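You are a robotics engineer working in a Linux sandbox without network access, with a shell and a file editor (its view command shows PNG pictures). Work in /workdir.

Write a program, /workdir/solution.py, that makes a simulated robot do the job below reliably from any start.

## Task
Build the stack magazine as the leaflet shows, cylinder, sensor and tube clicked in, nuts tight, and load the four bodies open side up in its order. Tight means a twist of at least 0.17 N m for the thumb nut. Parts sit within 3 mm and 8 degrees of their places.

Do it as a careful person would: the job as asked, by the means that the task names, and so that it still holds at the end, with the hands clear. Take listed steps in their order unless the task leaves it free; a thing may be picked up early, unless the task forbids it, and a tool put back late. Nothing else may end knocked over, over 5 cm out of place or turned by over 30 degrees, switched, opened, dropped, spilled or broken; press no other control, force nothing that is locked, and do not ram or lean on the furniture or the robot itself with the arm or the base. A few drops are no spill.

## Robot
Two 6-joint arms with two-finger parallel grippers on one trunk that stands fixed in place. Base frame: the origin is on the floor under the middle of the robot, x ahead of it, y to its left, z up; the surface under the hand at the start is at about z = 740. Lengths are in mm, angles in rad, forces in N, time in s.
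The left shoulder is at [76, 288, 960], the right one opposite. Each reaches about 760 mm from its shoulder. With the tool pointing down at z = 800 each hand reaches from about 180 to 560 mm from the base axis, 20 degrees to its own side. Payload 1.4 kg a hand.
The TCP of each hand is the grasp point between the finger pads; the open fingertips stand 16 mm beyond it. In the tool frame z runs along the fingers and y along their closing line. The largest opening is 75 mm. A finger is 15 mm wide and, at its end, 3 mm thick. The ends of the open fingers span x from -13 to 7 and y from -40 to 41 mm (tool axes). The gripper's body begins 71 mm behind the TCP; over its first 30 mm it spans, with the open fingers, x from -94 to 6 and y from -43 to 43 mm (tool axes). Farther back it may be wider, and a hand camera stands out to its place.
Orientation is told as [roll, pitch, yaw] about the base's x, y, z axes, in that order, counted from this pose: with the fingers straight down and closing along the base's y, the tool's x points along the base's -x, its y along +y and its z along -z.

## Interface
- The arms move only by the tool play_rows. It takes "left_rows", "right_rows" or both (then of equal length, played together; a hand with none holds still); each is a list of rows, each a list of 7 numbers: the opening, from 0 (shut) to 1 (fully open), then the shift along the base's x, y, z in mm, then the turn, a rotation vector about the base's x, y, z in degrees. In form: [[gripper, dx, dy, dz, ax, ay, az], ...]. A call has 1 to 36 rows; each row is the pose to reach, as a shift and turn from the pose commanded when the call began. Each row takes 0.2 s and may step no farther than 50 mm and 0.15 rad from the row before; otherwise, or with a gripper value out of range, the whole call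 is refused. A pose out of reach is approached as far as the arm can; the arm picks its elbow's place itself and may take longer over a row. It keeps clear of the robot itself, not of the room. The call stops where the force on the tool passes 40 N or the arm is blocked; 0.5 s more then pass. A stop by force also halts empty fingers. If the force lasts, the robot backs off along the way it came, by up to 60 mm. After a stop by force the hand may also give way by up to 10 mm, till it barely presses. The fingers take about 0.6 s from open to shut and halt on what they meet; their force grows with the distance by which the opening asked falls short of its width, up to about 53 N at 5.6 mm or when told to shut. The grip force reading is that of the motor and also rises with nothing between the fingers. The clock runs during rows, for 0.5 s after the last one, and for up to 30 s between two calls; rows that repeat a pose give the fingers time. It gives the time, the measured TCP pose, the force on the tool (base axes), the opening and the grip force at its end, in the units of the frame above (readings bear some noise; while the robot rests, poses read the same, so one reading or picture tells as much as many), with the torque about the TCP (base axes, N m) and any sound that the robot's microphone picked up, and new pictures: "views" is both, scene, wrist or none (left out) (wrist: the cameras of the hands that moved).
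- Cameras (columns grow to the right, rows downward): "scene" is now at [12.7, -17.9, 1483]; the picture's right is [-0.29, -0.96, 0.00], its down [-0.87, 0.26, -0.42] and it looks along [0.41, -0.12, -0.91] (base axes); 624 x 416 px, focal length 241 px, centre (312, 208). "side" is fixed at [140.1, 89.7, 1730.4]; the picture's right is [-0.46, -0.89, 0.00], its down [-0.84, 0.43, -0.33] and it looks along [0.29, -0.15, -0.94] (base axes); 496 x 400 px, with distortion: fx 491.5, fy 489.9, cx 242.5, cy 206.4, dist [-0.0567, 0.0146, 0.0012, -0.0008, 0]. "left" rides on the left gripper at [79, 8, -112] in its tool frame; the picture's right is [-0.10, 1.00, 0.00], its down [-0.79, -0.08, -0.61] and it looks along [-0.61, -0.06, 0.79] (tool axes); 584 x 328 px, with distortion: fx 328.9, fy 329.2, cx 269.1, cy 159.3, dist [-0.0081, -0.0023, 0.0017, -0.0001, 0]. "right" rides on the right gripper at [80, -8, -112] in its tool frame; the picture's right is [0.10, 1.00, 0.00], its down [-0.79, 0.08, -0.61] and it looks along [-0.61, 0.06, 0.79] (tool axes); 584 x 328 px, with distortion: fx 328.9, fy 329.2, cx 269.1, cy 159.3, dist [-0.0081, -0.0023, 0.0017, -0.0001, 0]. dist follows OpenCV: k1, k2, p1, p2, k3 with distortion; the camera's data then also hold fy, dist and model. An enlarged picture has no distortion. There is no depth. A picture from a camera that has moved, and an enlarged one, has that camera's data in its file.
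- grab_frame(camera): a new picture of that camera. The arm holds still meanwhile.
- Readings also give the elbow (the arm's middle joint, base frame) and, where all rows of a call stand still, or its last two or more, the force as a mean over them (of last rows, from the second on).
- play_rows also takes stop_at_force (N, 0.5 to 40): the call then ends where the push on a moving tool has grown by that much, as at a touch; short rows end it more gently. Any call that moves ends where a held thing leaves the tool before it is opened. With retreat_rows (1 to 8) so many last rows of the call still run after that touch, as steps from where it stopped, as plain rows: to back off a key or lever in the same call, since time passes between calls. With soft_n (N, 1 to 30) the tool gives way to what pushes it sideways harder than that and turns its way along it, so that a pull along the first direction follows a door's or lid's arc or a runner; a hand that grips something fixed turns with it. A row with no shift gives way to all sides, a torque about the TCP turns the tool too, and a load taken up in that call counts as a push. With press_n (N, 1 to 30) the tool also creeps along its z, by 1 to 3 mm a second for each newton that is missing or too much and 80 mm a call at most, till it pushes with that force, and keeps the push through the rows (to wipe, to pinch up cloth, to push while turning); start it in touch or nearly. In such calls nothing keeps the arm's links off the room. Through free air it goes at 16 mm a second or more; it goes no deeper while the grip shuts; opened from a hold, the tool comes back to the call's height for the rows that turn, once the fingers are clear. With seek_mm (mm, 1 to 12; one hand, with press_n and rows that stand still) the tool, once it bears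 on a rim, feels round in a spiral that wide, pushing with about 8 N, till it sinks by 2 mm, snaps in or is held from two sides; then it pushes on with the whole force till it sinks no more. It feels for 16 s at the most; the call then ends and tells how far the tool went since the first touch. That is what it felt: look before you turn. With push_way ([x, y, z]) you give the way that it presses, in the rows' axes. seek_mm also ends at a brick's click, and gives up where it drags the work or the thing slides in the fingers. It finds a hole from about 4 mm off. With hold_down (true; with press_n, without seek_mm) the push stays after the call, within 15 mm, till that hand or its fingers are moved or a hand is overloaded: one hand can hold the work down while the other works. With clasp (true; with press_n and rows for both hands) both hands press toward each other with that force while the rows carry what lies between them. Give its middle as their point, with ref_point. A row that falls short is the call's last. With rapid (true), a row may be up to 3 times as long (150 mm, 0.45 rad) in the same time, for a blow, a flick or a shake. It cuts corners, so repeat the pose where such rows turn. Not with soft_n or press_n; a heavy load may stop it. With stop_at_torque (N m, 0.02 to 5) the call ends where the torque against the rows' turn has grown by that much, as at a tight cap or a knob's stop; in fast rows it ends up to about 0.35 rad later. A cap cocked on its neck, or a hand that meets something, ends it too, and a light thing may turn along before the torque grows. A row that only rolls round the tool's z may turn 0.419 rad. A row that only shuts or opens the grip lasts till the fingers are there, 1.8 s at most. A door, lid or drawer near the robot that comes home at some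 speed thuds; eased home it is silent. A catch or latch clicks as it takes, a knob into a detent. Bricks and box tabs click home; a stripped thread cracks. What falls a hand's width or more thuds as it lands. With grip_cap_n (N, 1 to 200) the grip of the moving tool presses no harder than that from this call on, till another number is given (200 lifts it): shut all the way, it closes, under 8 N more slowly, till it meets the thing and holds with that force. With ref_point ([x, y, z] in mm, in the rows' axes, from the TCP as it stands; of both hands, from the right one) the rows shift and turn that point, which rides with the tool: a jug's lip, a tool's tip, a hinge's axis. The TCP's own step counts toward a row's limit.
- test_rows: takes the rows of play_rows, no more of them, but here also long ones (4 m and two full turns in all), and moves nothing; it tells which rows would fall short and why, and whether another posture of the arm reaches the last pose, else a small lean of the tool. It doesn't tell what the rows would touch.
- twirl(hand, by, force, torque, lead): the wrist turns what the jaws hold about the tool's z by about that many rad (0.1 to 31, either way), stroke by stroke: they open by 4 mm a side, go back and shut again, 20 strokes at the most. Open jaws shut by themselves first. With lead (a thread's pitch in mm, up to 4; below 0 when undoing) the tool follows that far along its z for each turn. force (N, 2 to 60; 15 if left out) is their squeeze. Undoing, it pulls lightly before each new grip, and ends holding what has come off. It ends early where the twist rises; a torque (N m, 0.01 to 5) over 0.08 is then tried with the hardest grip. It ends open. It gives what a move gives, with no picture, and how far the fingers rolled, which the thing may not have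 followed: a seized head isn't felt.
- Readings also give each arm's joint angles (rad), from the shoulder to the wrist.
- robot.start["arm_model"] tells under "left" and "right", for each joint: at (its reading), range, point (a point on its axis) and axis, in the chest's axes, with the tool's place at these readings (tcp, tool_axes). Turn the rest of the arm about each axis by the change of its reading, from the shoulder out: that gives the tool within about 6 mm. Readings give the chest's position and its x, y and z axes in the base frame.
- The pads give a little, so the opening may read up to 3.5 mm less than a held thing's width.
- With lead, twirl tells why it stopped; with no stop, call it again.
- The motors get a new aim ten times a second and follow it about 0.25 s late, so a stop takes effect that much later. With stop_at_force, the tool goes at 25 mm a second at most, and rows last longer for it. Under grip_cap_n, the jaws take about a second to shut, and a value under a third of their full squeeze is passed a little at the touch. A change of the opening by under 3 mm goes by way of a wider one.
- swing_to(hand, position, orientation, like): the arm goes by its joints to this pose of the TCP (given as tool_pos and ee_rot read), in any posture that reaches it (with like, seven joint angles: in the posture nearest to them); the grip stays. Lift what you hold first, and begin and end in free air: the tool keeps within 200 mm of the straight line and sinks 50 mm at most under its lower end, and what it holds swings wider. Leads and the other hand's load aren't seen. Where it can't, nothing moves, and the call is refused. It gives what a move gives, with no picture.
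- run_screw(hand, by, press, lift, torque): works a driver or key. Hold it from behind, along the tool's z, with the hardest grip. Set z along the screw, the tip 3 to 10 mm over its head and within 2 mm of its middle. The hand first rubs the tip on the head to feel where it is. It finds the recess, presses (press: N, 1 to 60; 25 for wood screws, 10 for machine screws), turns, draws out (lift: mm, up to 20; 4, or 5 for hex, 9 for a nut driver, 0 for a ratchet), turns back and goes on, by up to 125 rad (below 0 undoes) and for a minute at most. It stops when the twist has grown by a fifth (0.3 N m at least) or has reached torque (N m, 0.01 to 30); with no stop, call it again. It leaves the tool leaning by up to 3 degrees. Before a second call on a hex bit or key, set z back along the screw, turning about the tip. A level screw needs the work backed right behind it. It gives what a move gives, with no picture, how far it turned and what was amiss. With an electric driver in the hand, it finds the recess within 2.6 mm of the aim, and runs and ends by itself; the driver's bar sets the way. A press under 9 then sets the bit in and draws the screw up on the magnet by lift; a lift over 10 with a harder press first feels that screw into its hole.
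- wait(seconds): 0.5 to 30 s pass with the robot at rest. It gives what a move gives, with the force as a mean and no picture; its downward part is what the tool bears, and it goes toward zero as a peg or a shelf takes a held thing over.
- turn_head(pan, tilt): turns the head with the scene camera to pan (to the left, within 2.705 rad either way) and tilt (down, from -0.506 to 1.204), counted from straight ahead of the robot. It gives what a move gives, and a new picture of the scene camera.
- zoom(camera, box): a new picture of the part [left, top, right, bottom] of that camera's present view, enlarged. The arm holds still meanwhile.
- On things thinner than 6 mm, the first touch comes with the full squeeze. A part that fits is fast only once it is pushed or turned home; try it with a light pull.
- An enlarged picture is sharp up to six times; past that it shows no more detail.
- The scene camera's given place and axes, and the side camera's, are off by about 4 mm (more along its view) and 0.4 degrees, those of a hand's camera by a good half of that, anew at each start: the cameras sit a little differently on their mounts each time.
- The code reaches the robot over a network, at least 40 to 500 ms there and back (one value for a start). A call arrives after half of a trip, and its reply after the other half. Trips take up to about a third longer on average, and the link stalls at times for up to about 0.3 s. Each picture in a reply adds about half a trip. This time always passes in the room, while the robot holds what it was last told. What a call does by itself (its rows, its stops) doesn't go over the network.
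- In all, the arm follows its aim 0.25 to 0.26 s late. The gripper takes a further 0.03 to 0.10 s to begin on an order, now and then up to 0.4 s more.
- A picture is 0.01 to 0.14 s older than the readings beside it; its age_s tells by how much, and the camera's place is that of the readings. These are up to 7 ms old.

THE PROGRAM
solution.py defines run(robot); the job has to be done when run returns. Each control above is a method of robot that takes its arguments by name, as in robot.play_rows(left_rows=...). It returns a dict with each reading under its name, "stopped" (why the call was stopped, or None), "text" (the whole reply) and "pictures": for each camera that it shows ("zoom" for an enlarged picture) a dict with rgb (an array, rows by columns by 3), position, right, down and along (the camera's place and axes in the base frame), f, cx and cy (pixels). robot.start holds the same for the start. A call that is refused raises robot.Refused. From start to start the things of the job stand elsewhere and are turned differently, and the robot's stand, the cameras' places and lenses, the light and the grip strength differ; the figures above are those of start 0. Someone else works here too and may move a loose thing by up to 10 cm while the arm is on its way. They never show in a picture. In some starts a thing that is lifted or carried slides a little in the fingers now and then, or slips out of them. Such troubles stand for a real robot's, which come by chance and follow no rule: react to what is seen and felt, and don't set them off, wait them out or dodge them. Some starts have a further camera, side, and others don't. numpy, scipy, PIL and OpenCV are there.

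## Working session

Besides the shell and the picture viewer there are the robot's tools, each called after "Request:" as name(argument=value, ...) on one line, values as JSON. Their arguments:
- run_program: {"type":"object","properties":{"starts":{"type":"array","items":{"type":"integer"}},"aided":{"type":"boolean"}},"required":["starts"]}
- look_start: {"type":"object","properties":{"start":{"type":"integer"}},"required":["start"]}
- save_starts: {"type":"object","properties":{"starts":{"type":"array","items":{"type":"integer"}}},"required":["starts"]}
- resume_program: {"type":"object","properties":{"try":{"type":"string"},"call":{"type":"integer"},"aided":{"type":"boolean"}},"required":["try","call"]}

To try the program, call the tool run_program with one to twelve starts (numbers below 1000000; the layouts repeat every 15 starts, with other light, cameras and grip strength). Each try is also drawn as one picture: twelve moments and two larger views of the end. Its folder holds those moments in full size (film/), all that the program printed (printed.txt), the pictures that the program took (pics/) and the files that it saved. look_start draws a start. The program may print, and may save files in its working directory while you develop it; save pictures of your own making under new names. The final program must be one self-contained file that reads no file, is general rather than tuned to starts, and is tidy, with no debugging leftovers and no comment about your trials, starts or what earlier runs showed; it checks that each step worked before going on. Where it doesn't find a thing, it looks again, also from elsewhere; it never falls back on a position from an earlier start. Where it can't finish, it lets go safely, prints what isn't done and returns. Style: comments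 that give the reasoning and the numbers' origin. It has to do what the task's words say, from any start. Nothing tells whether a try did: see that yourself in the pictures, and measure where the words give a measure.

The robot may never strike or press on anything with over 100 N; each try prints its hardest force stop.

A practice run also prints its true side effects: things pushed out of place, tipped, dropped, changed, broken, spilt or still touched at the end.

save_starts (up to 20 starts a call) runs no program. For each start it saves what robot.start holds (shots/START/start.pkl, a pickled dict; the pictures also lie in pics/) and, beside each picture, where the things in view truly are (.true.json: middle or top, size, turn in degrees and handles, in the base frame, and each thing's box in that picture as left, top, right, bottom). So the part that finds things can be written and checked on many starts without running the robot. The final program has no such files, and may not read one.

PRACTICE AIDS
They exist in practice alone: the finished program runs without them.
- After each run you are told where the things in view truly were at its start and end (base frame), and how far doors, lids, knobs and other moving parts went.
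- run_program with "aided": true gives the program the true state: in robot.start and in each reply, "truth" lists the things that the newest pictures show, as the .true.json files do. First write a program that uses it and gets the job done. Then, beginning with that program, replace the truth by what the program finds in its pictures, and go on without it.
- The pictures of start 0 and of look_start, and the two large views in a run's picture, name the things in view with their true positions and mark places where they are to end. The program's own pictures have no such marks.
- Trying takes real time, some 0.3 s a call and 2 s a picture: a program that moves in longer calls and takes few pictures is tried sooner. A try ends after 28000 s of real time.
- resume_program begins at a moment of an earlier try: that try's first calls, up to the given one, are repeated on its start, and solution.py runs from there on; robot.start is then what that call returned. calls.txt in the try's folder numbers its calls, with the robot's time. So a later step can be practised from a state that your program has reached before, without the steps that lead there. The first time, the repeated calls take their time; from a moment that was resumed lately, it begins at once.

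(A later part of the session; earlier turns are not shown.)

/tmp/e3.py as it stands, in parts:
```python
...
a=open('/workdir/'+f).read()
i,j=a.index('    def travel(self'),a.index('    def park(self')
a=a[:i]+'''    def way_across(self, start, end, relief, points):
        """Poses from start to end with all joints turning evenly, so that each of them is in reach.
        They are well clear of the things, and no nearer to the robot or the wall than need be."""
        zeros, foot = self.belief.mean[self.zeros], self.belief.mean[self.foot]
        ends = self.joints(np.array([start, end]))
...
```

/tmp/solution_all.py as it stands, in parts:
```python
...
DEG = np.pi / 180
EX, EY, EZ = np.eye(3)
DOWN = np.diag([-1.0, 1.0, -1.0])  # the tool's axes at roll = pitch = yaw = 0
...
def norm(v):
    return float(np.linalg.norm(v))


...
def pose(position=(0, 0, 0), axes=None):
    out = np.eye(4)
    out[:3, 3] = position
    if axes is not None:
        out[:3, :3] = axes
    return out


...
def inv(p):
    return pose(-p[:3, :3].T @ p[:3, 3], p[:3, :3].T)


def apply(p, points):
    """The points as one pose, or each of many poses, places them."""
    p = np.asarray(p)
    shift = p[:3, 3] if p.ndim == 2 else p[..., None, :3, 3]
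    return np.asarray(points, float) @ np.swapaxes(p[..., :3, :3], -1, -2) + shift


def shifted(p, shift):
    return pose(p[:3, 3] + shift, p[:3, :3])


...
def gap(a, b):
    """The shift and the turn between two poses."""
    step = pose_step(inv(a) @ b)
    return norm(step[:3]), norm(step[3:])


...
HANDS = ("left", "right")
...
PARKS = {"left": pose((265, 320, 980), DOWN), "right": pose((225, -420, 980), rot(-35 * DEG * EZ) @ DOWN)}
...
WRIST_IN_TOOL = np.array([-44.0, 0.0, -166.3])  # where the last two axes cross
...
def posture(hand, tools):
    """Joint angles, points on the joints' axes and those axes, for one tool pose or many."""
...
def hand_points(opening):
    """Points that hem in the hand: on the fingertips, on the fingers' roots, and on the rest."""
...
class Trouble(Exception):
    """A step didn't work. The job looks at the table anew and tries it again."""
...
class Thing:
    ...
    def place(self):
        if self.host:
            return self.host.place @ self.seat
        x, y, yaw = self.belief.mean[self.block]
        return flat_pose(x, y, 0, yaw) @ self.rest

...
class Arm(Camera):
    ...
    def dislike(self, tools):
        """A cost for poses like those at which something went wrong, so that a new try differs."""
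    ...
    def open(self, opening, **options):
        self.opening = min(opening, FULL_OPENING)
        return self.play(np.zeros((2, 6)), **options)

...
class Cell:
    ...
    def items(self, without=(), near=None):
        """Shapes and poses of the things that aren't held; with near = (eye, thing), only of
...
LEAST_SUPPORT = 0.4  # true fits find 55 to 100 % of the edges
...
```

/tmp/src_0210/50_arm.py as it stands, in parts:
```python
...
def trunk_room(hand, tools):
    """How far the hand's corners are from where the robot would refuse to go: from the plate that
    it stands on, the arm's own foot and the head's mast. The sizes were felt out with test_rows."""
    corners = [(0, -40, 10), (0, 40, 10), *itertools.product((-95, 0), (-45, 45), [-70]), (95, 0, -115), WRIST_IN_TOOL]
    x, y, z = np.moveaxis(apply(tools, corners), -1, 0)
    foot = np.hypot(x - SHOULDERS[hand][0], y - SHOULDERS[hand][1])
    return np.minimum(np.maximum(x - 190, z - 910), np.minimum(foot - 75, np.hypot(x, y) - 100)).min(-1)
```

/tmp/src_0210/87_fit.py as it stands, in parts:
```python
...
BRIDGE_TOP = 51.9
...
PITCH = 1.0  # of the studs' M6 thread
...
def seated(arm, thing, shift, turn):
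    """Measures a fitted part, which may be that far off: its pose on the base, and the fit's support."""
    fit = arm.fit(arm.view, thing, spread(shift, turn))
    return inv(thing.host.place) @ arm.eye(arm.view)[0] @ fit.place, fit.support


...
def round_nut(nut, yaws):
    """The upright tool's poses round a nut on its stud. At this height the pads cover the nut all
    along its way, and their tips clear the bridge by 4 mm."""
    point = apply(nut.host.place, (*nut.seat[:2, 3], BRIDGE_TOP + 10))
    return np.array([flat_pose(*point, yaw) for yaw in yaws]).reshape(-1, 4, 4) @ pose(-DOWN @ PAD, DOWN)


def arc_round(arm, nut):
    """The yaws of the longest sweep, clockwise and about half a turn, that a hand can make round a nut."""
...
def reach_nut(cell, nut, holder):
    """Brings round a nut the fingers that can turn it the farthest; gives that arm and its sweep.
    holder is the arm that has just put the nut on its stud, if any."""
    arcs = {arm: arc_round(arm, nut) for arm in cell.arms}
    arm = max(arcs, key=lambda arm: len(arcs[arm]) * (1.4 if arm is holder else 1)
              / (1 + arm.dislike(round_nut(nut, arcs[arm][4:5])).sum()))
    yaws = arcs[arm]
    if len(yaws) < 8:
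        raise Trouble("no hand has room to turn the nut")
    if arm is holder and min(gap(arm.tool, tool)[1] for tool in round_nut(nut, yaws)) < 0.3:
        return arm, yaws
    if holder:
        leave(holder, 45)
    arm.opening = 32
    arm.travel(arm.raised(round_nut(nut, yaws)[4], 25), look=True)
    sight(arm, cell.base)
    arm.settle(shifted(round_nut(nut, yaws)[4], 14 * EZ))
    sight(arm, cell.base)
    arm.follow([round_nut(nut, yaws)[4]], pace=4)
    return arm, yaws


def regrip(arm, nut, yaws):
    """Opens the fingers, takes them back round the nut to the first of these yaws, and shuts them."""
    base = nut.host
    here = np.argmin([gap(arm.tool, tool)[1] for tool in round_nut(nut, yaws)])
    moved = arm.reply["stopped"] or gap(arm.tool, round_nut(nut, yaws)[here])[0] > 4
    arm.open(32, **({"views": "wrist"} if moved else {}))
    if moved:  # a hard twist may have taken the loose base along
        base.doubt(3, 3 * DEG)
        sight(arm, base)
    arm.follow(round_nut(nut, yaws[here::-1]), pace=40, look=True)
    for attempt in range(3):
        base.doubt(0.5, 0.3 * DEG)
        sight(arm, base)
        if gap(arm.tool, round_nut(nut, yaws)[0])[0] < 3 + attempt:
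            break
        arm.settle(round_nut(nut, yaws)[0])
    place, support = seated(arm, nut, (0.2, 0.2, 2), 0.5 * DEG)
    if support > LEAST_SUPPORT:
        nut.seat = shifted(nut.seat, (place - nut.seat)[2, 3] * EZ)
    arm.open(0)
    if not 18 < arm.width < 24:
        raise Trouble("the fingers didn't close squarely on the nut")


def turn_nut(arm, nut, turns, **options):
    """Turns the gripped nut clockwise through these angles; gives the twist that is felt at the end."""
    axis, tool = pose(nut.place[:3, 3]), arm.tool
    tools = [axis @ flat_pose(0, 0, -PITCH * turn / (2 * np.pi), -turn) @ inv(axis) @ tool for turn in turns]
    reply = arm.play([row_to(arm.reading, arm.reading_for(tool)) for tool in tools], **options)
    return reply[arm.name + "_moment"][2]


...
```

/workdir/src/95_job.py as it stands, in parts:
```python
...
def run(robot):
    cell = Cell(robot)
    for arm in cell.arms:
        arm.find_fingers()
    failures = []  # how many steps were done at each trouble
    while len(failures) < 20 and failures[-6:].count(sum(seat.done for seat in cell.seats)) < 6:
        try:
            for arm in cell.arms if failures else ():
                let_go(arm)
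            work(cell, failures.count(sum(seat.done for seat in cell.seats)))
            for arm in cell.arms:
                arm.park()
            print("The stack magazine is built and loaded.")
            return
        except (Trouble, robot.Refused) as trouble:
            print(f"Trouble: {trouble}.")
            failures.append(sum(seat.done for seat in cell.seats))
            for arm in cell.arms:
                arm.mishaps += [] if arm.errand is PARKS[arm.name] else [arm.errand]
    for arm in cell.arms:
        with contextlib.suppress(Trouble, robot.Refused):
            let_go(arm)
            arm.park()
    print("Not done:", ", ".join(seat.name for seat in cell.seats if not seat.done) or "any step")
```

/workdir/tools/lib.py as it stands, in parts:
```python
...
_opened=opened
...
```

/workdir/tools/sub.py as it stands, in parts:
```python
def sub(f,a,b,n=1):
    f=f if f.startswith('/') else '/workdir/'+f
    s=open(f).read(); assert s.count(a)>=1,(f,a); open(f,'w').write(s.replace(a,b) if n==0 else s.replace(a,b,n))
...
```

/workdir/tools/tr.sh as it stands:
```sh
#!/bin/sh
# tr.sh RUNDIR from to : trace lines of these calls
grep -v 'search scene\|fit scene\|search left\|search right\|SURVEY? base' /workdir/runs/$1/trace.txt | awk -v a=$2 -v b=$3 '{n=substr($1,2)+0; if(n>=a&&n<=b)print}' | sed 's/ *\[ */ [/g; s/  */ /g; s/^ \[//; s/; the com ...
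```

```bash
cd /workdir; export OMP_NUM_THREADS=1; cat > /tmp/p90.py <<'E'
exec(open('/workdir/tools/lib.py').read())
start,log,marks=_opened('052_start90')
for c in (477,479,481,482,487):
    n,k,r=log[c]
    print(c,n,{x:r[x] for x in r if 'pos' in x or 'rot' in x or 'elbow' in x or 'joint' in x})
print(log[481][1]); print(log[481][2]['text'][:600])
import glob,re
for d in sorted(glob.glob('/workdir/runs/0[345]*_start*')):
    if os.path.exists(d+'/trace.txt'):
        t=open(d+'/trace.txt').read()
        m=re.findall(r'\[(\d+) \d+s\][^\n]*other arm',t)
        if m: print(d,m)
E
python3 /tmp/p90.py; ls runs/052_start90/ runs/052_start90/film; sed -n 1,58p src/50_arm.py
```

```text
477 play_rows {'left_tool_pos': [266.5, 315.0, 978.1], 'left_ee_rot': [-0.044, -0.001, 0.023], 'left_joint angles': [-0.093, -0.079, 0.0, 1.909, 1.312, 1.527, -0.072], 'left_elbow': [58.9, 298.7, 1223.6], 'right_tool_pos': [365.1, 72.8, 914.2], 'right_ee_rot': [-0.087, 0.354, 2.567], 'right_joint angles': [1.093, 0.806, 0.0, 1.063, 1.215, 1.93, -1.501], 'right_elbow': [153.8, -114.9, 1143.5], "right joints allow a turn about the tool's z of": [3.665, -0.524], 'chest position': [-0.0, -0.1, 959.9]}
479 play_rows {'left_tool_pos': [266.5, 315.0, 978.1], 'left_ee_rot': [-0.044, -0.001, 0.023], 'left_joint angles': [-0.093, -0.079, 0.0, 1.909, 1.312, 1.527, -0.07], 'left_elbow': [58.9, 298.7, 1223.6], 'right_tool_pos': [333.5, 149.1, 808.0], 'right_ee_rot': [0.126, 0.753, 3.031], 'right_joint angles': [1.306, 1.206, 0.0, 0.935, 1.026, 2.332, -1.665], 'right_elbow': [128.9, -42.4, 1056.0], "right joints allow a turn about the tool's z of": [0.698, -0.349], 'chest position': [-0.0, -0.1, 959.9]}
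481 play_rows {'left_tool_pos': [271.4, 315.1, 977.5], 'left_ee_rot': [-0.045, -0.021, 0.03], 'left_joint angles': [-0.093, -0.079, 0.0, 1.908, 1.295, 1.525, -0.065], 'left_elbow': [58.9, 298.7, 1223.6], 'right_tool_pos': [340.1, 138.3, 932.9], 'right_ee_rot': [0.15, 0.747, 3.021], 'right_joint angles': [1.286, 1.073, 0.0, 0.691, 1.429, 2.328, -1.655], 'right_elbow': [132.3, -60.3, 1085.2], "right joints allow a turn about the tool's z of": [0.0, -0.349], 'chest position': [-0.0, -0.1, 959.9]}
482 play_rows {'left_tool_pos': [272.9, 314.8, 977.4], 'left_ee_rot': [-0.045, -0.028, 0.033], 'left_joint angles': [-0.094, -0.079, 0.0, 1.908, 1.288, 1.524, -0.059], 'left_elbow': [58.9, 298.7, 1223.6], 'right_tool_pos': [340.2, 136.4, 943.6], 'right_ee_rot': [0.157, 0.747, 3.025], 'right_joint angles': [1.286, 1.073, 0.0, 0.649, 1.475, 2.328, -1.655], 'right_elbow': [132.3, -60.3, 1085.2], "right joints allow a turn about the tool's z of": [0.0, -0.349], 'chest position': [-0.0, -0.1, 959.9]}
487 play_rows {'left_tool_pos': [272.9, 314.8, 977.4], 'left_ee_rot': [-0.045, -0.028, 0.033], 'left_joint angles': [-0.094, -0.079, 0.0, 1.908, 1.288, 1.524, -0.059], 'left_elbow': [58.9, 298.7, 1223.6], 'right_tool_pos': [340.3, 136.3, 943.7], 'right_ee_rot': [0.155, 0.747, 3.023], 'right_joint angles': [1.286, 1.073, 0.0, 0.651, 1.475, 2.328, -1.655], 'right_elbow': [132.3, -60.3, 1085.2], "right joints allow a turn about the tool's z of": [0.0, -0.349], 'chest position': [-0.0, -0.1, 959.9]}
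{'right_rows': [[1.0, -0.020623207924757025, -0.07709803597617793, 9.893046233809173, -0.013239940979971004, 0.0035995908332522412, -2.5868828845777284e-05], [1.0, -0.0619482606996371, -0.2287394640975151, 29.67915822840132, -0.03986459999399049, 0.010855195128958583, -2.578622593467664e-05], [1.0, -0.12175184231034564, -0.44817687786735405, 59.35839113997656, -0.08020674737866872, 0.02184909093709281, -2.5660525164924417e-05], [1.0, -0.18058497122206063, -0.6640365084415407, 89.03765230625356, -0.1209258288748215, 0.032945878412543685, -2.5566502031949407e-05], [1.0, -0.24134925165071763, -0.8869497831520903, 118.71685708827249, -0.16213657184764652, 0.04417708557547226, -2.5577456661724856e-05], [1.0, 10.912589410239889, -12.142760046739454, 134.9377597429875, 1.0107242324824857, 0.3423227982266897, -2.7368060860917973], [1.0, 30.71603293119381, -33.73289817552724, 139.5502498283172, 3.236482416251722, 0.8191083277547501, -7.876351976570405], [1.0, 48.80596162079473, -56.50684115732068, 143.97736393345178, 5.46708095875236, 1.187265136530615, -13.074356554067634], [1.0, 65.2021328568382, -80.0238814173488, 148.2058677580427, 7.685128898772054, 1.4584549616102878, -18.283716109295366], [1.0, 79.522018897507, -104.26177971353877, 152.19368406671458, 9.887636355983975, 1.6154199116160166, -23.504396388136108], [1.0, 92.07604708216053, -128.95955380502107, 155.97809366284457, 12.076791899426235, 1.677821783669265, -28.732743483922235], [1.0, 102.73196713111895, -154.0016262684536, 159.54407866044357, 14.251402408845287, 1.6406338379514325, -33.967525722162776], [1.0, 111.43489850495308, -179.24299359464072, 162.88447892204363, 16.410800431884123, 1.502260744909277, -39.20715626460454], [1.0, 118.42691805923971, -204.5276820845334, 166.02561077799567, 18.556553516816404, 1.2750332857876903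, -44.44959834118015], [1.0, 123.43048742760283, -229.7057593830757, 168.93191001369848, 20.68617422862679, 0.9449834332229703, -49.69363758002377], [1.0, 126.74194897924389, -254.65787287247798, 171.63455054740837, 22.801569382743835, 0.5253940751054997, -54.937614634861035], [1.0, 128.38884442725328, -279.26013247391927, 174.13220765254755, 24.902532940701985, 0.015835545986675196, -60.18019040271411], [1.0, 128.25162719293166, -303.33754097501685, 176.40349586514822, 26.987620234229407, -0.5920823439170395, -65.41971526141285], [1.0, 126.65469662617267, -326.8570233896296, 178.48284185029513, 29.058913079809997, -1.285453569056954, -70.65527307485169], [1.0, 123.51190848290611, -349.64581361389793, 180.3503899042497, 31.11515707258533, -2.07237806771898, -75.88512242599471], [1.0, 118.9400052442997, -371.61560289750344, 182.01226321484216, 33.156707586556124, -2.951415213839745, -81.10797233558861], [1.0, 113.15042657798921, -392.7587089113333, 183.48903821191448, 35.18472505120161, -3.916209544114385, -86.32307844323459], [1.0, 106.0443718427394, -412.8451268379861, 184.7519109697315, 37.19773008094713, -4.978326711002469, -91.52794430707641], [1.0, 97.87587147102721, -431.9279675153018, 185.8282934058168, 39.19724394155244, -6.12966441466719, -96.72210329461011], [1.0, 88.76766441127558, -449.9816955186078, 186.72572679928692, 41.18370070298467, -7.3694938022507435, -101.9044261044067], [1.0, 78.67350785241757, -466.7600367355044, 187.41468729209953, 43.15606726391993, -8.709802509722333, -107.07175786111311], [1.0, 67.86471656045421, -482.4370068926926, 187.9327014021777, 45.11611902398656, -10.140300415280114, -112.22432419321242], [1.0, 56.407957260768626, -496.929750479423, 188.27379991856674, 47.063897427600736, -11.665538521709841, -117.36002797133308]]}
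t: 1579.3
left_tool_pos: [271.4, 315.1, 977.5]
left_ee_rot: [-0.045, -0.021, 0.03]
left_wrist_force: [1.8, -0.2, 0.3]
left_moment: [-0.08, 0.17, 0.09]
left_gripper_width: 74.4
left_gripper_force: 0.0
left_joint angles: [-0.093, -0.079, 0.0, 1.908, 1.295, 1.525, -0.065]
left_elbow: [58.9, 298.7, 1223.6]
right_tool_pos: [340.1, 138.3, 932.9]
right_ee_rot: [0.15, 0.747, 3.021]
right_wrist_force: [-2.4, -1.9, -2.2]
right_moment: [-0.11, 0.02, 0.03]
right_gripper_width: 75.1
right_gripper_force: 0.0
right_joint angles: [1.286, 1.073, 0.0, 0.691, 1.429, 2.328, -1.655]
right_elbow: [132.3, -60.3, 108
/workdir/runs/052_start90 ['481', '482', '483', '484', '485', '486', '487']
runs/052_start90/:
calls.txt
film
film.png
log.pkl
pics
printed.txt
solution.py
trace.txt

runs/052_start90/film:
00_0s.png
01_50s.png
02_102s.png
03_186s.png
04_280s.png
05_402s.png
06_569s.png
07_796s.png
08_1036s.png
09_1219s.png
10_1380s.png
11_1586s.png


# ---------------------------------------------------------------------------
# The arm's kinematics. The lengths come from robot.start["arm_model"].
# ---------------------------------------------------------------------------

HANDS = ("left", "right")
SHOULDERS = {"left": np.array([60.0, 300.0, 960.0]), "right": np.array([60.0, -300.0, 960.0])}
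# Here the hands hide next to none of the table from the head, and keep off the wall on the left.
PARKS = {"left": pose((265, 320, 980), DOWN), "right": pose((225, -420, 980), rot(-35 * DEG * EZ) @ DOWN)}
UPPER_ARM, FOREARM, WRIST_LINK, SHOULDER_OUT = 264.0, 252.25, 74.0, 20.0
FOREARM_BEND = 0.2402  # the forearm's line against its joint's zero
WRIST_IN_TOOL = np.array([-44.0, 0.0, -166.3])  # where the last two axes cross
# Swing, shoulder, elbow, pitch, sway, roll. The elbow's lower end is where the arm is stretched.
JOINT_LOW = np.array([-2.5, -1.536, FOREARM_BEND, -1.536, -1.536, -2.059])
JOINT_HIGH = np.array([2.5, 2.059, 3.054, 1.536, 1.536, 2.059])


def posture(hand, tools):
    """Joint angles, points on the joints' axes and those axes, for one tool pose or many."""
    tools = np.asarray(tools)
    x, z = tools[..., :3, 0], tools[..., :3, 2]
    wrist = tools[..., :3, 3] + tools[..., :3, :3] @ WRIST_IN_TOOL
    foot = np.broadcast_to(SHOULDERS[hand], wrist.shape)
    out = unit((wrist - foot) * [1, 1, 0])
    across = np.cross(EZ, out)
    sway = np.arcsin(np.clip((z * across).sum(-1), -1, 1))
    link = unit(z - across * np.sin(sway)[..., None])
    sway_axis = np.cross(across, link)
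    roll = np.arctan2((np.cross(sway_axis, x) * z).sum(-1), (sway_axis * x).sum(-1))
    shoulder, pitch_point = foot + SHOULDER_OUT * out, wrist - WRIST_LINK * link
    far, high = ((pitch_point - shoulder) * out).sum(-1), (pitch_point - shoulder)[..., 2]
    cos = (far ** 2 + high ** 2 - UPPER_ARM ** 2 - FOREARM ** 2) / (2 * UPPER_ARM * FOREARM)
    bend = np.arccos(np.clip(cos, -1, 1))
    lift = np.arctan2(far, high) - np.arctan2(FOREARM * np.sin(bend), UPPER_ARM + FOREARM * np.cos(bend))
    elbow = shoulder + UPPER_ARM * (np.sin(lift)[..., None] * out + np.cos(lift)[..., None] * EZ)
    pitch = wrap(np.arctan2((link * out).sum(-1), link[..., 2]) - lift - bend - FOREARM_BEND)
    angles = np.stack([np.arctan2(out[..., 1], out[..., 0]), lift,
                       bend + FOREARM_BEND - np.maximum(cos - 1, 0), pitch, sway, roll], -1)
    points = np.stack([foot, shoulder, elbow, pitch_point, wrist, wrist], -2)
    axes = np.stack([np.broadcast_to(EZ, out.shape), across, across, across, sway_axis, z], -2)
    return angles, points, axes


def tool_at(hand, angles):
    """The tool's pose at these joint angles, for one set of them or many."""
    swing, lift, elbow, pitch, sway, roll = np.moveaxis(angles, -1, 0)[..., None]
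    out = np.cos(swing) * EX + np.sin(swing) * EY
    upper, fore, link = (np.sin(angle) * out + np.cos(angle) * EZ
                         for angle in (lift, lift + elbow - FOREARM_BEND, lift + elbow + pitch))
    across = np.cross(EZ, out)
    z, sway_axis = np.cos(sway) * link + np.sin(sway) * across, np.cross(across, link)
    x = np.cos(roll) * sway_axis + np.sin(roll) * np.cross(z, sway_axis)
    wrist = SHOULDERS[hand] + SHOULDER_OUT * out + UPPER_ARM * upper + FOREARM * fore + WRIST_LINK * link
    tools = np.tile(np.eye(4), (*wrist.shape[:-1], 1, 1))
    tools[..., :3, :3] = np.stack([x, np.cross(z, x), z], -1)
    tools[..., :3, 3] = wrist - tools[..., :3, :3] @ WRIST_IN_TOOL
    return tools
```

```bash
cd /workdir; tools/tr.sh 052_start93 95 104 170;  tools/tr.sh 052_start93 285 320 170; tools/tr.sh 052_start86 118 146 170;  tools/tr.sh 052_start83 685 694 170
```

```text
96 325s] at [-0. 0.1 0.3] [-0.2 -0. -0.1] F [2.2, 2.1, 5.7]
97 328s] eased [3.2, 2.7, 5.6]
99 331s] seated [-0.1 -0.5 0.1] [0.8 -0. -0.1] 0.97 
99 331s] ===== nut:l lean 0/0 w22 cost 0.2 from [408. 223.] to [460. 86.] 126
101 342s] fit left nut sup 0.00 innov [0. 0. 0.] [-0. -0. -0.]
101 342s] fit left nut sup 0.00 innov [0. 0. 0.] [-0. 0. 0.]
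101 342s] !!!!! TROUBLE the nut isn't where it was expected < work fill new take sight
290 881s] nut h 52.59 rows 23 twist -0.18 stopped in row 17 (left hand):
294 894s] nut h 52.37 rows 13 twist 0.54 
296 897s] ===== tube:r lean 5/5 w48 cost 0.9 from [570. -147.] to [431. 40.] 24
301 915s] ~ stopped in row 4 (right hand): the force on the tool passed its limit at 40 N (the readings are from after the stop)
301 915s] !!!!! TROUBLE the right arm was held up (stopped in row 4 (right hand): the force on the tool passed its limit at 40 N (the readings are from after the stop)) <
316 938s] fit right tube sup 0.36 innov [-0.3 2.3 2. ] [0.5 -0. 0. ]
316 938s] inspect tube [565.3 -149.5 740. ] yaw 10.1 tilt 0.0 
316 938s] -- drag None base [469.3 13.8 740. ] yaw -36.7 tilt 0.0 
316 938s] ===== tube:r lean 5/5 w48 cost 0.8 from [565. -150.] to [433. 41.] -117
320 956s] took tube in 4 w 46.6 gf 54.0
119 382s] lined in 4 [-0. -0.9 0. ] [-0.1 -0.1 -0. ]
121 388s] at [-0.2 -0.4 0.5] [-0.1 -0.2 -0.1] F [1.5, -1.3, 8.4]
122 392s] eased [-1.6, 1.5, 2.6]
124 395s] seated [-0.3 0.1 0.2] [-0.6 -0.1 0. ] 0.98 
124 395s] -- stop nut:r lean 0/0 w22 cost 4.2 from [456. -257.] to [326. -30.] -0
126 409s] fit right nut sup 0.00 innov [-0.6 0.8 0.2] [0. 0. 0.1]
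126 409s] fit right nut sup 0.00 innov [-3.2 -2.1 -0.6] [-0. 0.1 0. ]
126 409s] !!!!! TROUBLE the nut isn't where it was expected < fill relocate new take sight
140 430s] fit right nut sup 0.96 innov [2.5 -0.7 -3.3] [0. 0.1 2.3]
140 430s] inspect nut [609.1 -104. 740. ] yaw 10.3 tilt 0.0 
141 434s] inspect nut [453.6 -260.5 740. ] yaw -8.9 tilt 0.0 
141 434s] -- drag None base [432.5 133.7 740. ] yaw 25.6 tilt 0.0 
141 434s] -- stop nut:r lean 0/0 w22 cost 4.4 from [454. -260.] to [326. -30.] -40
143 451s] fit right nut sup 0.00 innov [0.9 1.7 1. ] [0.1 -0.1 -0. ]
143 451s] fit right nut sup 0.00 innov [13.9 16.2 4.4] [0.2 -0.3 -16.6]
143 451s] !!!!! TROUBLE the nut isn't where it was expected < fill relocate new take sight
688 2207s] fit left tube sup 0.33 innov [-1.5 1.3 -1.7] [2.5 0.1 0. ]
688 2207s] inspect tube [288.3 -28.7 740. ] yaw -4.1 tilt 0.0 
689 2212s] fit left purple body sup 0.39 innov [-0. -0.3 -4. ] [-2.3 0. 0. ]
689 2212s] inspect purple body [481.7 120.6 740. ] yaw -6.5 tilt 0.0 
691 2223s] fit right purple body sup 0.41 innov [-0.7 -3.6 -4.8] [-2.5 -0. 0. ]
691 2223s] inspect purple body [539.5 -242. 740. ] yaw 12.9 tilt 0.0 
691 2223s] -- drag None base [426.8 -19. 740. ] yaw -52.8 tilt 0.0 
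691 2223s] ===== tube:r lean 0/0 w48 cost 0.4 from [288. -29.] to [400. 17.] -133
692 2244s] fit right tube sup 0.04 innov [-4. -8.4 -1. ] [-0.3 0.2 0.1]
692 2244s] fit right tube sup 0.11 innov [19.1 1. 1.5] [0.1 -0.1 0.2]
692 2244s] !!!!! TROUBLE the tube isn't where it was expected < work fill new take sight
```

```bash
cd /workdir; export OMP_NUM_THREADS=1; cat > /tmp/p90.py <<'E'
exec(open('/workdir/tools/lib.py').read())
def rd(r,h): return pose(r[h+'_tool_pos'],Rotation.from_euler('xyz',r[h+'_ee_rot']).as_matrix()@DOWN)
start,log,marks=_opened('052_start90')
corners = [(0, -40, 10), (0, 40, 10), *itertools.product((-95, 0), (-45, 45), [-70]), (95, 0, -115), WRIST_IN_TOOL]
for c in (479,481,482):
    r=log[c][2]; t=rd(r,'right'); print(c,apply(t,corners).round(),posture('right',t)[1].round())
print(apply(rd(r,'left'),corners).round(),posture('left',rd(r,'left'))[1].round())
print(apply(PARKS['right'],corners).round(),posture('right',PARKS['right'])[1].round())
P=np.vstack(hand_points(75))
from scipy.spatial import cKDTree
for c in (479,481,482):
    r=log[c][2]; a,b=apply(rd(r,'right'),P),apply(rd(r,'left'),P); d,i=cKDTree(b).query(a); k=d.argmin(); print(d[k],P[k],P[i[k]],a[k])
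E
python3 /tmp/p90.py; grep -n "trunk_room\|PARKS" src/*.py; python3 -c "
import cv2;i=cv2.imread('/workdir/runs/052_start90/film/11_1586s.png');print(i.shape);cv2.imwrite('/tmp/a.png',i)"
```

```text
479 [[348. 186. 797.]
 [332. 108. 804.]
 [227. 215. 790.]
 [210. 127. 798.]
 [296. 207. 855.]
 [279. 119. 863.]
 [326. 164. 956.]
 [192. 186. 898.]] [[  60. -300.  960.]
 [  65. -281.  960.]
 [ 130.  -43. 1054.]
 [ 192.  188.  972.]
 [ 192.  186.  898.]
 [ 192.  186.  898.]]
481 [[ 355.  175.  921.]
 [ 338.   97.  930.]
 [ 235.  206.  914.]
 [ 216.  119.  924.]
 [ 305.  198.  979.]
 [ 285.  111.  989.]
 [ 335.  156. 1081.]
 [ 200.  180. 1024.]] [[  60. -300.  960.]
 [  66. -281.  960.]
 [ 131.  -58. 1086.]
 [ 201.  184. 1098.]
 [ 200.  180. 1024.]
 [ 200.  180. 1024.]]
482 [[ 355.  173.  932.]
 [ 338.   95.  941.]
 [ 236.  204.  925.]
 [ 216.  117.  935.]
 [ 305.  196.  989.]
 [ 285.  109.  999.]
 [ 335.  155. 1091.]
 [ 200.  179. 1034.]] [[  60. -300.  960.]
 [  66. -281.  960.]
 [ 131.  -58. 1086.]
 [ 202.  183. 1108.]
 [ 200.  179. 1034.]
 [ 200.  179. 1034.]]
[[ 274.  274.  969.]
 [ 272.  354.  966.]
 [ 367.  276. 1052.]
 [ 364.  366. 1048.]
 [ 272.  273. 1049.]
 [ 269.  363. 1045.]
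 [ 175.  317. 1090.]
 [ 312.  324. 1145.]] [[  60.  300.  960.]
 [  80.  302.  960.]
 [  59.  300. 1223.]
 [ 310.  323. 1219.]
 [ 312.  324. 1145.]
 [ 312.  324. 1145.]]
[[ 202. -453.  970.]
 [ 248. -387.  970.]
 [ 277. -511. 1050.]
 [ 329. -438. 1050.]
 [ 199. -457. 1050.]
 [ 251. -383. 1050.]
 [ 147. -366. 1095.]
 [ 261. -445. 1146.]] [[  60. -300.  960.]
 [  76. -312.  960.]
 [  57. -298. 1223.]
 [ 261. -445. 1220.]
 [ 261. -445. 1146.]
 [ 261. -445. 1146.]]
51.81506406052278 [   5.96  -68.77 -160.  ] [  7.  -40.5  16. ] [245.56 247.74 921.59]
13.870085981508412 [   5.96  -68.77 -160.  ] [  8. -68. -58.] [ 255.72  241.1  1045.49]
19.200033951871355 [ -44.  -85. -230.] [  86.  -24. -102.] [ 177.75  276.16 1070.64]
src/50_arm.py:10:PARKS = {"left": pose((265, 320, 980), DOWN), "right": pose((225, -420, 980), rot(-35 * DEG * EZ) @ DOWN)}
src/50_arm.py:120:def trunk_room(hand, tools):
src/70_robot.py:111:        self.errand, self.mishaps = PARKS[hand], []  # where it last went, and where that ended in trouble
src/70_robot.py:189:        return np.minimum(room, np.minimum(0.025 + length / 200, 0.05 + trunk_room(self.name, tools) / 200))
src/70_robot.py:313:            room = np.minimum(trunk_room(self.name, tool_at(self.name, angles)),
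src/70_robot.py:328:            if other is not self and goal is not PARKS[self.name]:
src/70_robot.py:344:        if gap(self.tool, PARKS[self.name])[0] > 50:
src/70_robot.py:345:            self.travel(PARKS[self.name], headroom=135)
src/95_job.py:149:                arm.mishaps += [] if arm.errand is PARKS[arm.name] else [arm.errand]
(400, 640, 3)
```

View /tmp/a.png

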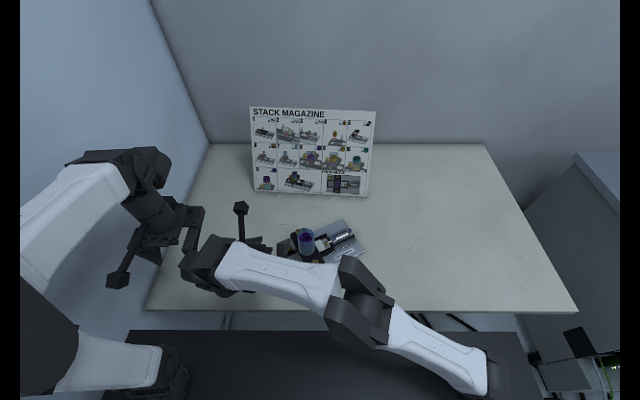

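```bash
cd /workdir; export OMP_NUM_THREADS=1; cat > /tmp/p90.py <<'E'
exec(open('/workdir/tools/lib.py').read())
def rd(r,h): return pose(r[h+'_tool_pos'],Rotation.from_euler('xyz',r[h+'_ee_rot']).as_matrix()@DOWN)
corners = [(0, -40, 10), (0, 40, 10), *itertools.product((-95, 0), (-45, 45), [-70]), (95, 0, -115), WRIST_IN_TOOL]
def other_room(hand,tools):
    park=PARKS[HANDS[hand=='left']]
    x,y,z=np.moveaxis(apply(inv(park)@tools,corners),-1,0)
    d=np.hypot(np.maximum(np.abs(x)-104,0),np.maximum(np.abs(y)-68,0))
    return d-np.r_[[30]*7,95]
out={}
for d in sorted(glob.glob('/workdir/runs/045_start*')+glob.glob('/workdir/runs/052_start*')):
    if not os.path.exists(d+'/log.pkl'): continue
    start,log,marks=_opened(d.split('/')[-1]); res=[]
    for c,(n,k,r) in log.items():
        if n=='play_rows':
            h='left' if 'left_rows' in k else 'right'
            m=other_room(h,rd(r,h)); res.append((round(m.min()),c,h[0],int(m.argmin()),rd(r,h)[:3,3].round()))
    res.sort(key=lambda x:x[0]); print(d[-11:],sum(x[0]<0 for x in res),res[:2])
E
python3 /tmp/p90.py; grep -n "SLACK" src/80_plan.py | head -20
```

```text
045_start70 0 [(71, 320, 'r', 3, array([393.,  74., 913.])), (72, 325, 'r', 3, array([395.,  73., 906.]))]
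045_start71 12 [(-9, 149, 'r', 6, array([358., 157., 833.])), (-8, 146, 'r', 6, array([358., 157., 841.]))]
045_start72 0 [(52, 300, 'r', 7, array([353., 104., 829.])), (62, 323, 'r', 7, array([368.,  25., 903.]))]
045_start73 0 [(66, 438, 'r', 7, array([397.,  31., 904.])), (68, 422, 'r', 7, array([396.,  27., 900.]))]
045_start74 0 [(38, 32, 'r', 7, array([314.,  74., 790.])), (43, 34, 'r', 7, array([316.,  70., 760.]))]
045_start75 1 [(-9, 433, 'r', 7, array([324., 124., 821.])), (47, 431, 'r', 7, array([369.,  68., 917.]))]
045_start76 0 [(32, 325, 'r', 7, array([380.,  90., 905.])), (33, 339, 'r', 2, array([380.,  90., 904.]))]
045_start77 0 [(28, 197, 'r', 6, array([344., 130., 762.])), (28, 198, 'r', 6, array([344., 131., 762.]))]
045_start78 0 [(29, 370, 'r', 6, array([370., 104., 861.])), (67, 287, 'r', 7, array([398.,  64., 848.]))]
045_start79 5 [(-28, 304, 'r', 3, array([400., 224., 790.])), (-28, 306, 'r', 1, array([402., 228., 778.]))]
045_start80 0 [(60, 450, 'r', 7, array([341.,  69., 910.])), (68, 391, 'r', 3, array([364.,  72., 910.]))]
045_start81 0 [(40, 277, 'r', 7, array([381., 101., 834.])), (41, 279, 'r', 7, array([378., 100., 827.]))]
052_start82 0 [(61, 325, 'r', 6, array([337.,  82., 854.])), (67, 379, 'r', 7, array([334.,  32., 908.]))]
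052_start83 0 [(36, 375, 'r', 7, array([402.,  58., 910.])), (76, 791, 'r', 6, array([375.,  77., 855.]))]
052_start84 0 [(543, 1, 'l', 7, array([266., 320., 980.])), (588, 2, 'r', 6, array([ 226., -421.,  980.]))]
052_start85 0 [(2, 381, 'r', 6, array([360., 134., 861.])), (3, 334, 'r', 6, array([360., 134., 866.]))]
052_start86 1 [(-24, 448, 'r', 7, array([290., 125., 816.])), (7, 446, 'r', 7, array([353., 133., 915.]))]
052_start87 0 [(77, 499, 'r', 6, array([372.,  52., 849.])), (84, 465, 'r', 7, array([380.,  23., 899.]))]
052_start88 4 [(-6, 251, 'r', 7, array([337., 149., 759.])), (-5, 250, 'r', 7, array([336., 147., 787.]))]
052_start89 0 [(41, 31, 'r', 7, array([315.,  71., 760.])), (42, 32, 'r', 7, array([315.,  70., 759.]))]
052_start90 8 [(-29, 479, 'r', 7, array([334., 149., 808.])), (-23, 481, 'r', 7, array([340., 138., 933.]))]
052_start91 0 [(34, 318, 'r', 2, array([379.,  89., 900.])), (34, 332, 'r', 2, array([379.,  90., 899.]))]
052_start92 0 [(141, 77, 'l', 7, array([ 386., -143.,  794.])), (142, 82, 'l', 7, array([ 386., -142.,  777.]))]
052_start93 0 [(34, 347, 'r', 2, array([411.,  91., 909.])), (38, 21, 'r', 7, array([354.,  86., 789.]))]
9:LEAST_SLACK, SEAT_SLACK = 0.05, 0.08  # rad; lining up at a seat takes more
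39:        hover, room, least = (seat.depth + 15, ROOM_TO_LEAVE, SEAT_SLACK) if seat else (35, ROOM_TO_TAKE, LEAST_SLACK)
257:        good &= nut_slack(cell, places) > SEAT_SLACK + 0.01 + 0.04 * spare
```

```bash
cd /workdir; export OMP_NUM_THREADS=1; cat > /tmp/e.py <<'E'
exec(open('/workdir/tools/sub.py').read())
sub('src/50_arm.py','''    """How far the hand's corners are from where the robot would refuse to go: from the plate that
    it stands on, the arm's own foot and the head's mast. The sizes were felt out with test_rows."""''',
'''    """How far the hand's corners are from where the robot would refuse to go: from the plate that
    it stands on, the arm's own foot and the head's mast, whose sizes were felt out with test_rows,
    and from the other, parked hand, of which the bulky wrist keeps 95 mm clear."""''')
sub('src/50_arm.py','''    return np.minimum(np.maximum(x - 190, z - 910), np.minimum(foot - 75, np.hypot(x, y) - 100)).min(-1)''',
'''    beside = np.abs(apply(inv(PARKS[HANDS[hand == "left"]]) @ tools, corners)[..., :2]) - (104, 68)
    other = np.linalg.norm(np.maximum(beside, 0), axis=-1) - np.r_[np.ones(7), 95]
    return np.min([np.maximum(x - 190, z - 910), foot - 75, np.hypot(x, y) - 100, other], axis=(0, -1))''')
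sub('src/87_fit.py','''    arcs = {arm: arc_round(arm, nut) for arm in cell.arms}
    arm = max(arcs, key=lambda arm: len(arcs[arm]) * (1.4 if arm is holder else 1)
              / (1 + arm.dislike(round_nut(nut, arcs[arm][4:5])).sum()))
    yaws = arcs[arm]
    if len(yaws) < 8:
        raise Trouble("no hand has room to turn the nut")
''','''    arcs = {arm: yaws for arm in cell.arms if len(yaws := arc_round(arm, nut)) >= 8}
    if not arcs:
        raise Trouble("no hand has room to turn the nut")
    arm = max(arcs, key=lambda arm: len(arcs[arm]) * (1.4 if arm is holder else 1)
              / (1 + arm.dislike(round_nut(nut, arcs[arm])[4])))
    yaws = arcs[arm]
''')
sub('src/87_fit.py','''    place, support = seated(arm, nut, (0.2, 0.2, 2), 0.5 * DEG)
    if support > LEAST_SUPPORT:
        nut.seat = shifted(nut.seat, (place - nut.seat)[2, 3] * EZ)
''','''    place, support = seated(arm, nut, (0.2, 0.2, 2), 0.5 * DEG)
    if support > LEAST_SUPPORT and place[2, 3] < BRIDGE_TOP + 9:  # the thread starts 6 mm over the bridge
        nut.seat = shifted(nut.seat, (place - nut.seat)[2, 3] * EZ)
''')
sub('src/87_fit.py','''    return reply[arm.name + "_moment"][2]
''','''    # Its height is reckoned from the turns, in case the next picture doesn't tell it.
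    nut.seat = shifted(nut.seat, -min(PITCH * gap(tool, arm.tool)[1] / (2 * np.pi), nut.seat[2, 3] - BRIDGE_TOP) * EZ)
    return reply[arm.name + "_moment"][2]
''')
sub('src/95_job.py','''    print("Not done:", ", ".join(seat.name for seat in cell.seats if not seat.done) or "any step")''',
'''    left = [seat.name for seat in cell.seats if not seat.done] if cell.seats else ["any step"]
    print("Not done:", ", ".join(left) or "drawing the hands back")''')
E
python3 /tmp/e.py; python3 --version; python3 tools/show.py 052_start86 126 141 143; cp /tmp/a.png /tmp/b.png; python3 tools/show.py 052_start93 101 297 298 299 300 301; sed -n 296,302p runs/052_start93/calls.txt; grep "^\[29[6-9]\|^\[30[01]" runs/052_start93/trace.txt | cut -c1-160
```

```text
Python 3.13.15
296 897.2 s play_rows
297 901.6 s play_rows
298 907.9 s play_rows
299 909.1 s play_rows
300 912.8 s play_rows
301 915.1 s play_rows
302 916.8 s play_rows
[296 897s] ===== tube:r lean 5/5 w48 cost 0.9 from [ 570. -147.] to [431.  40.] 24
[301 915s]    ~  stopped in row 4 (right hand): the force on the tool passed its limit at 40 N (the readings are from after the stop); the commanded pose is now
[301 915s] !!!!! TROUBLE the right arm was held up (stopped in row 4 (right hand): the force on the tool passed its limit at 40 N (the readings are from after t
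```

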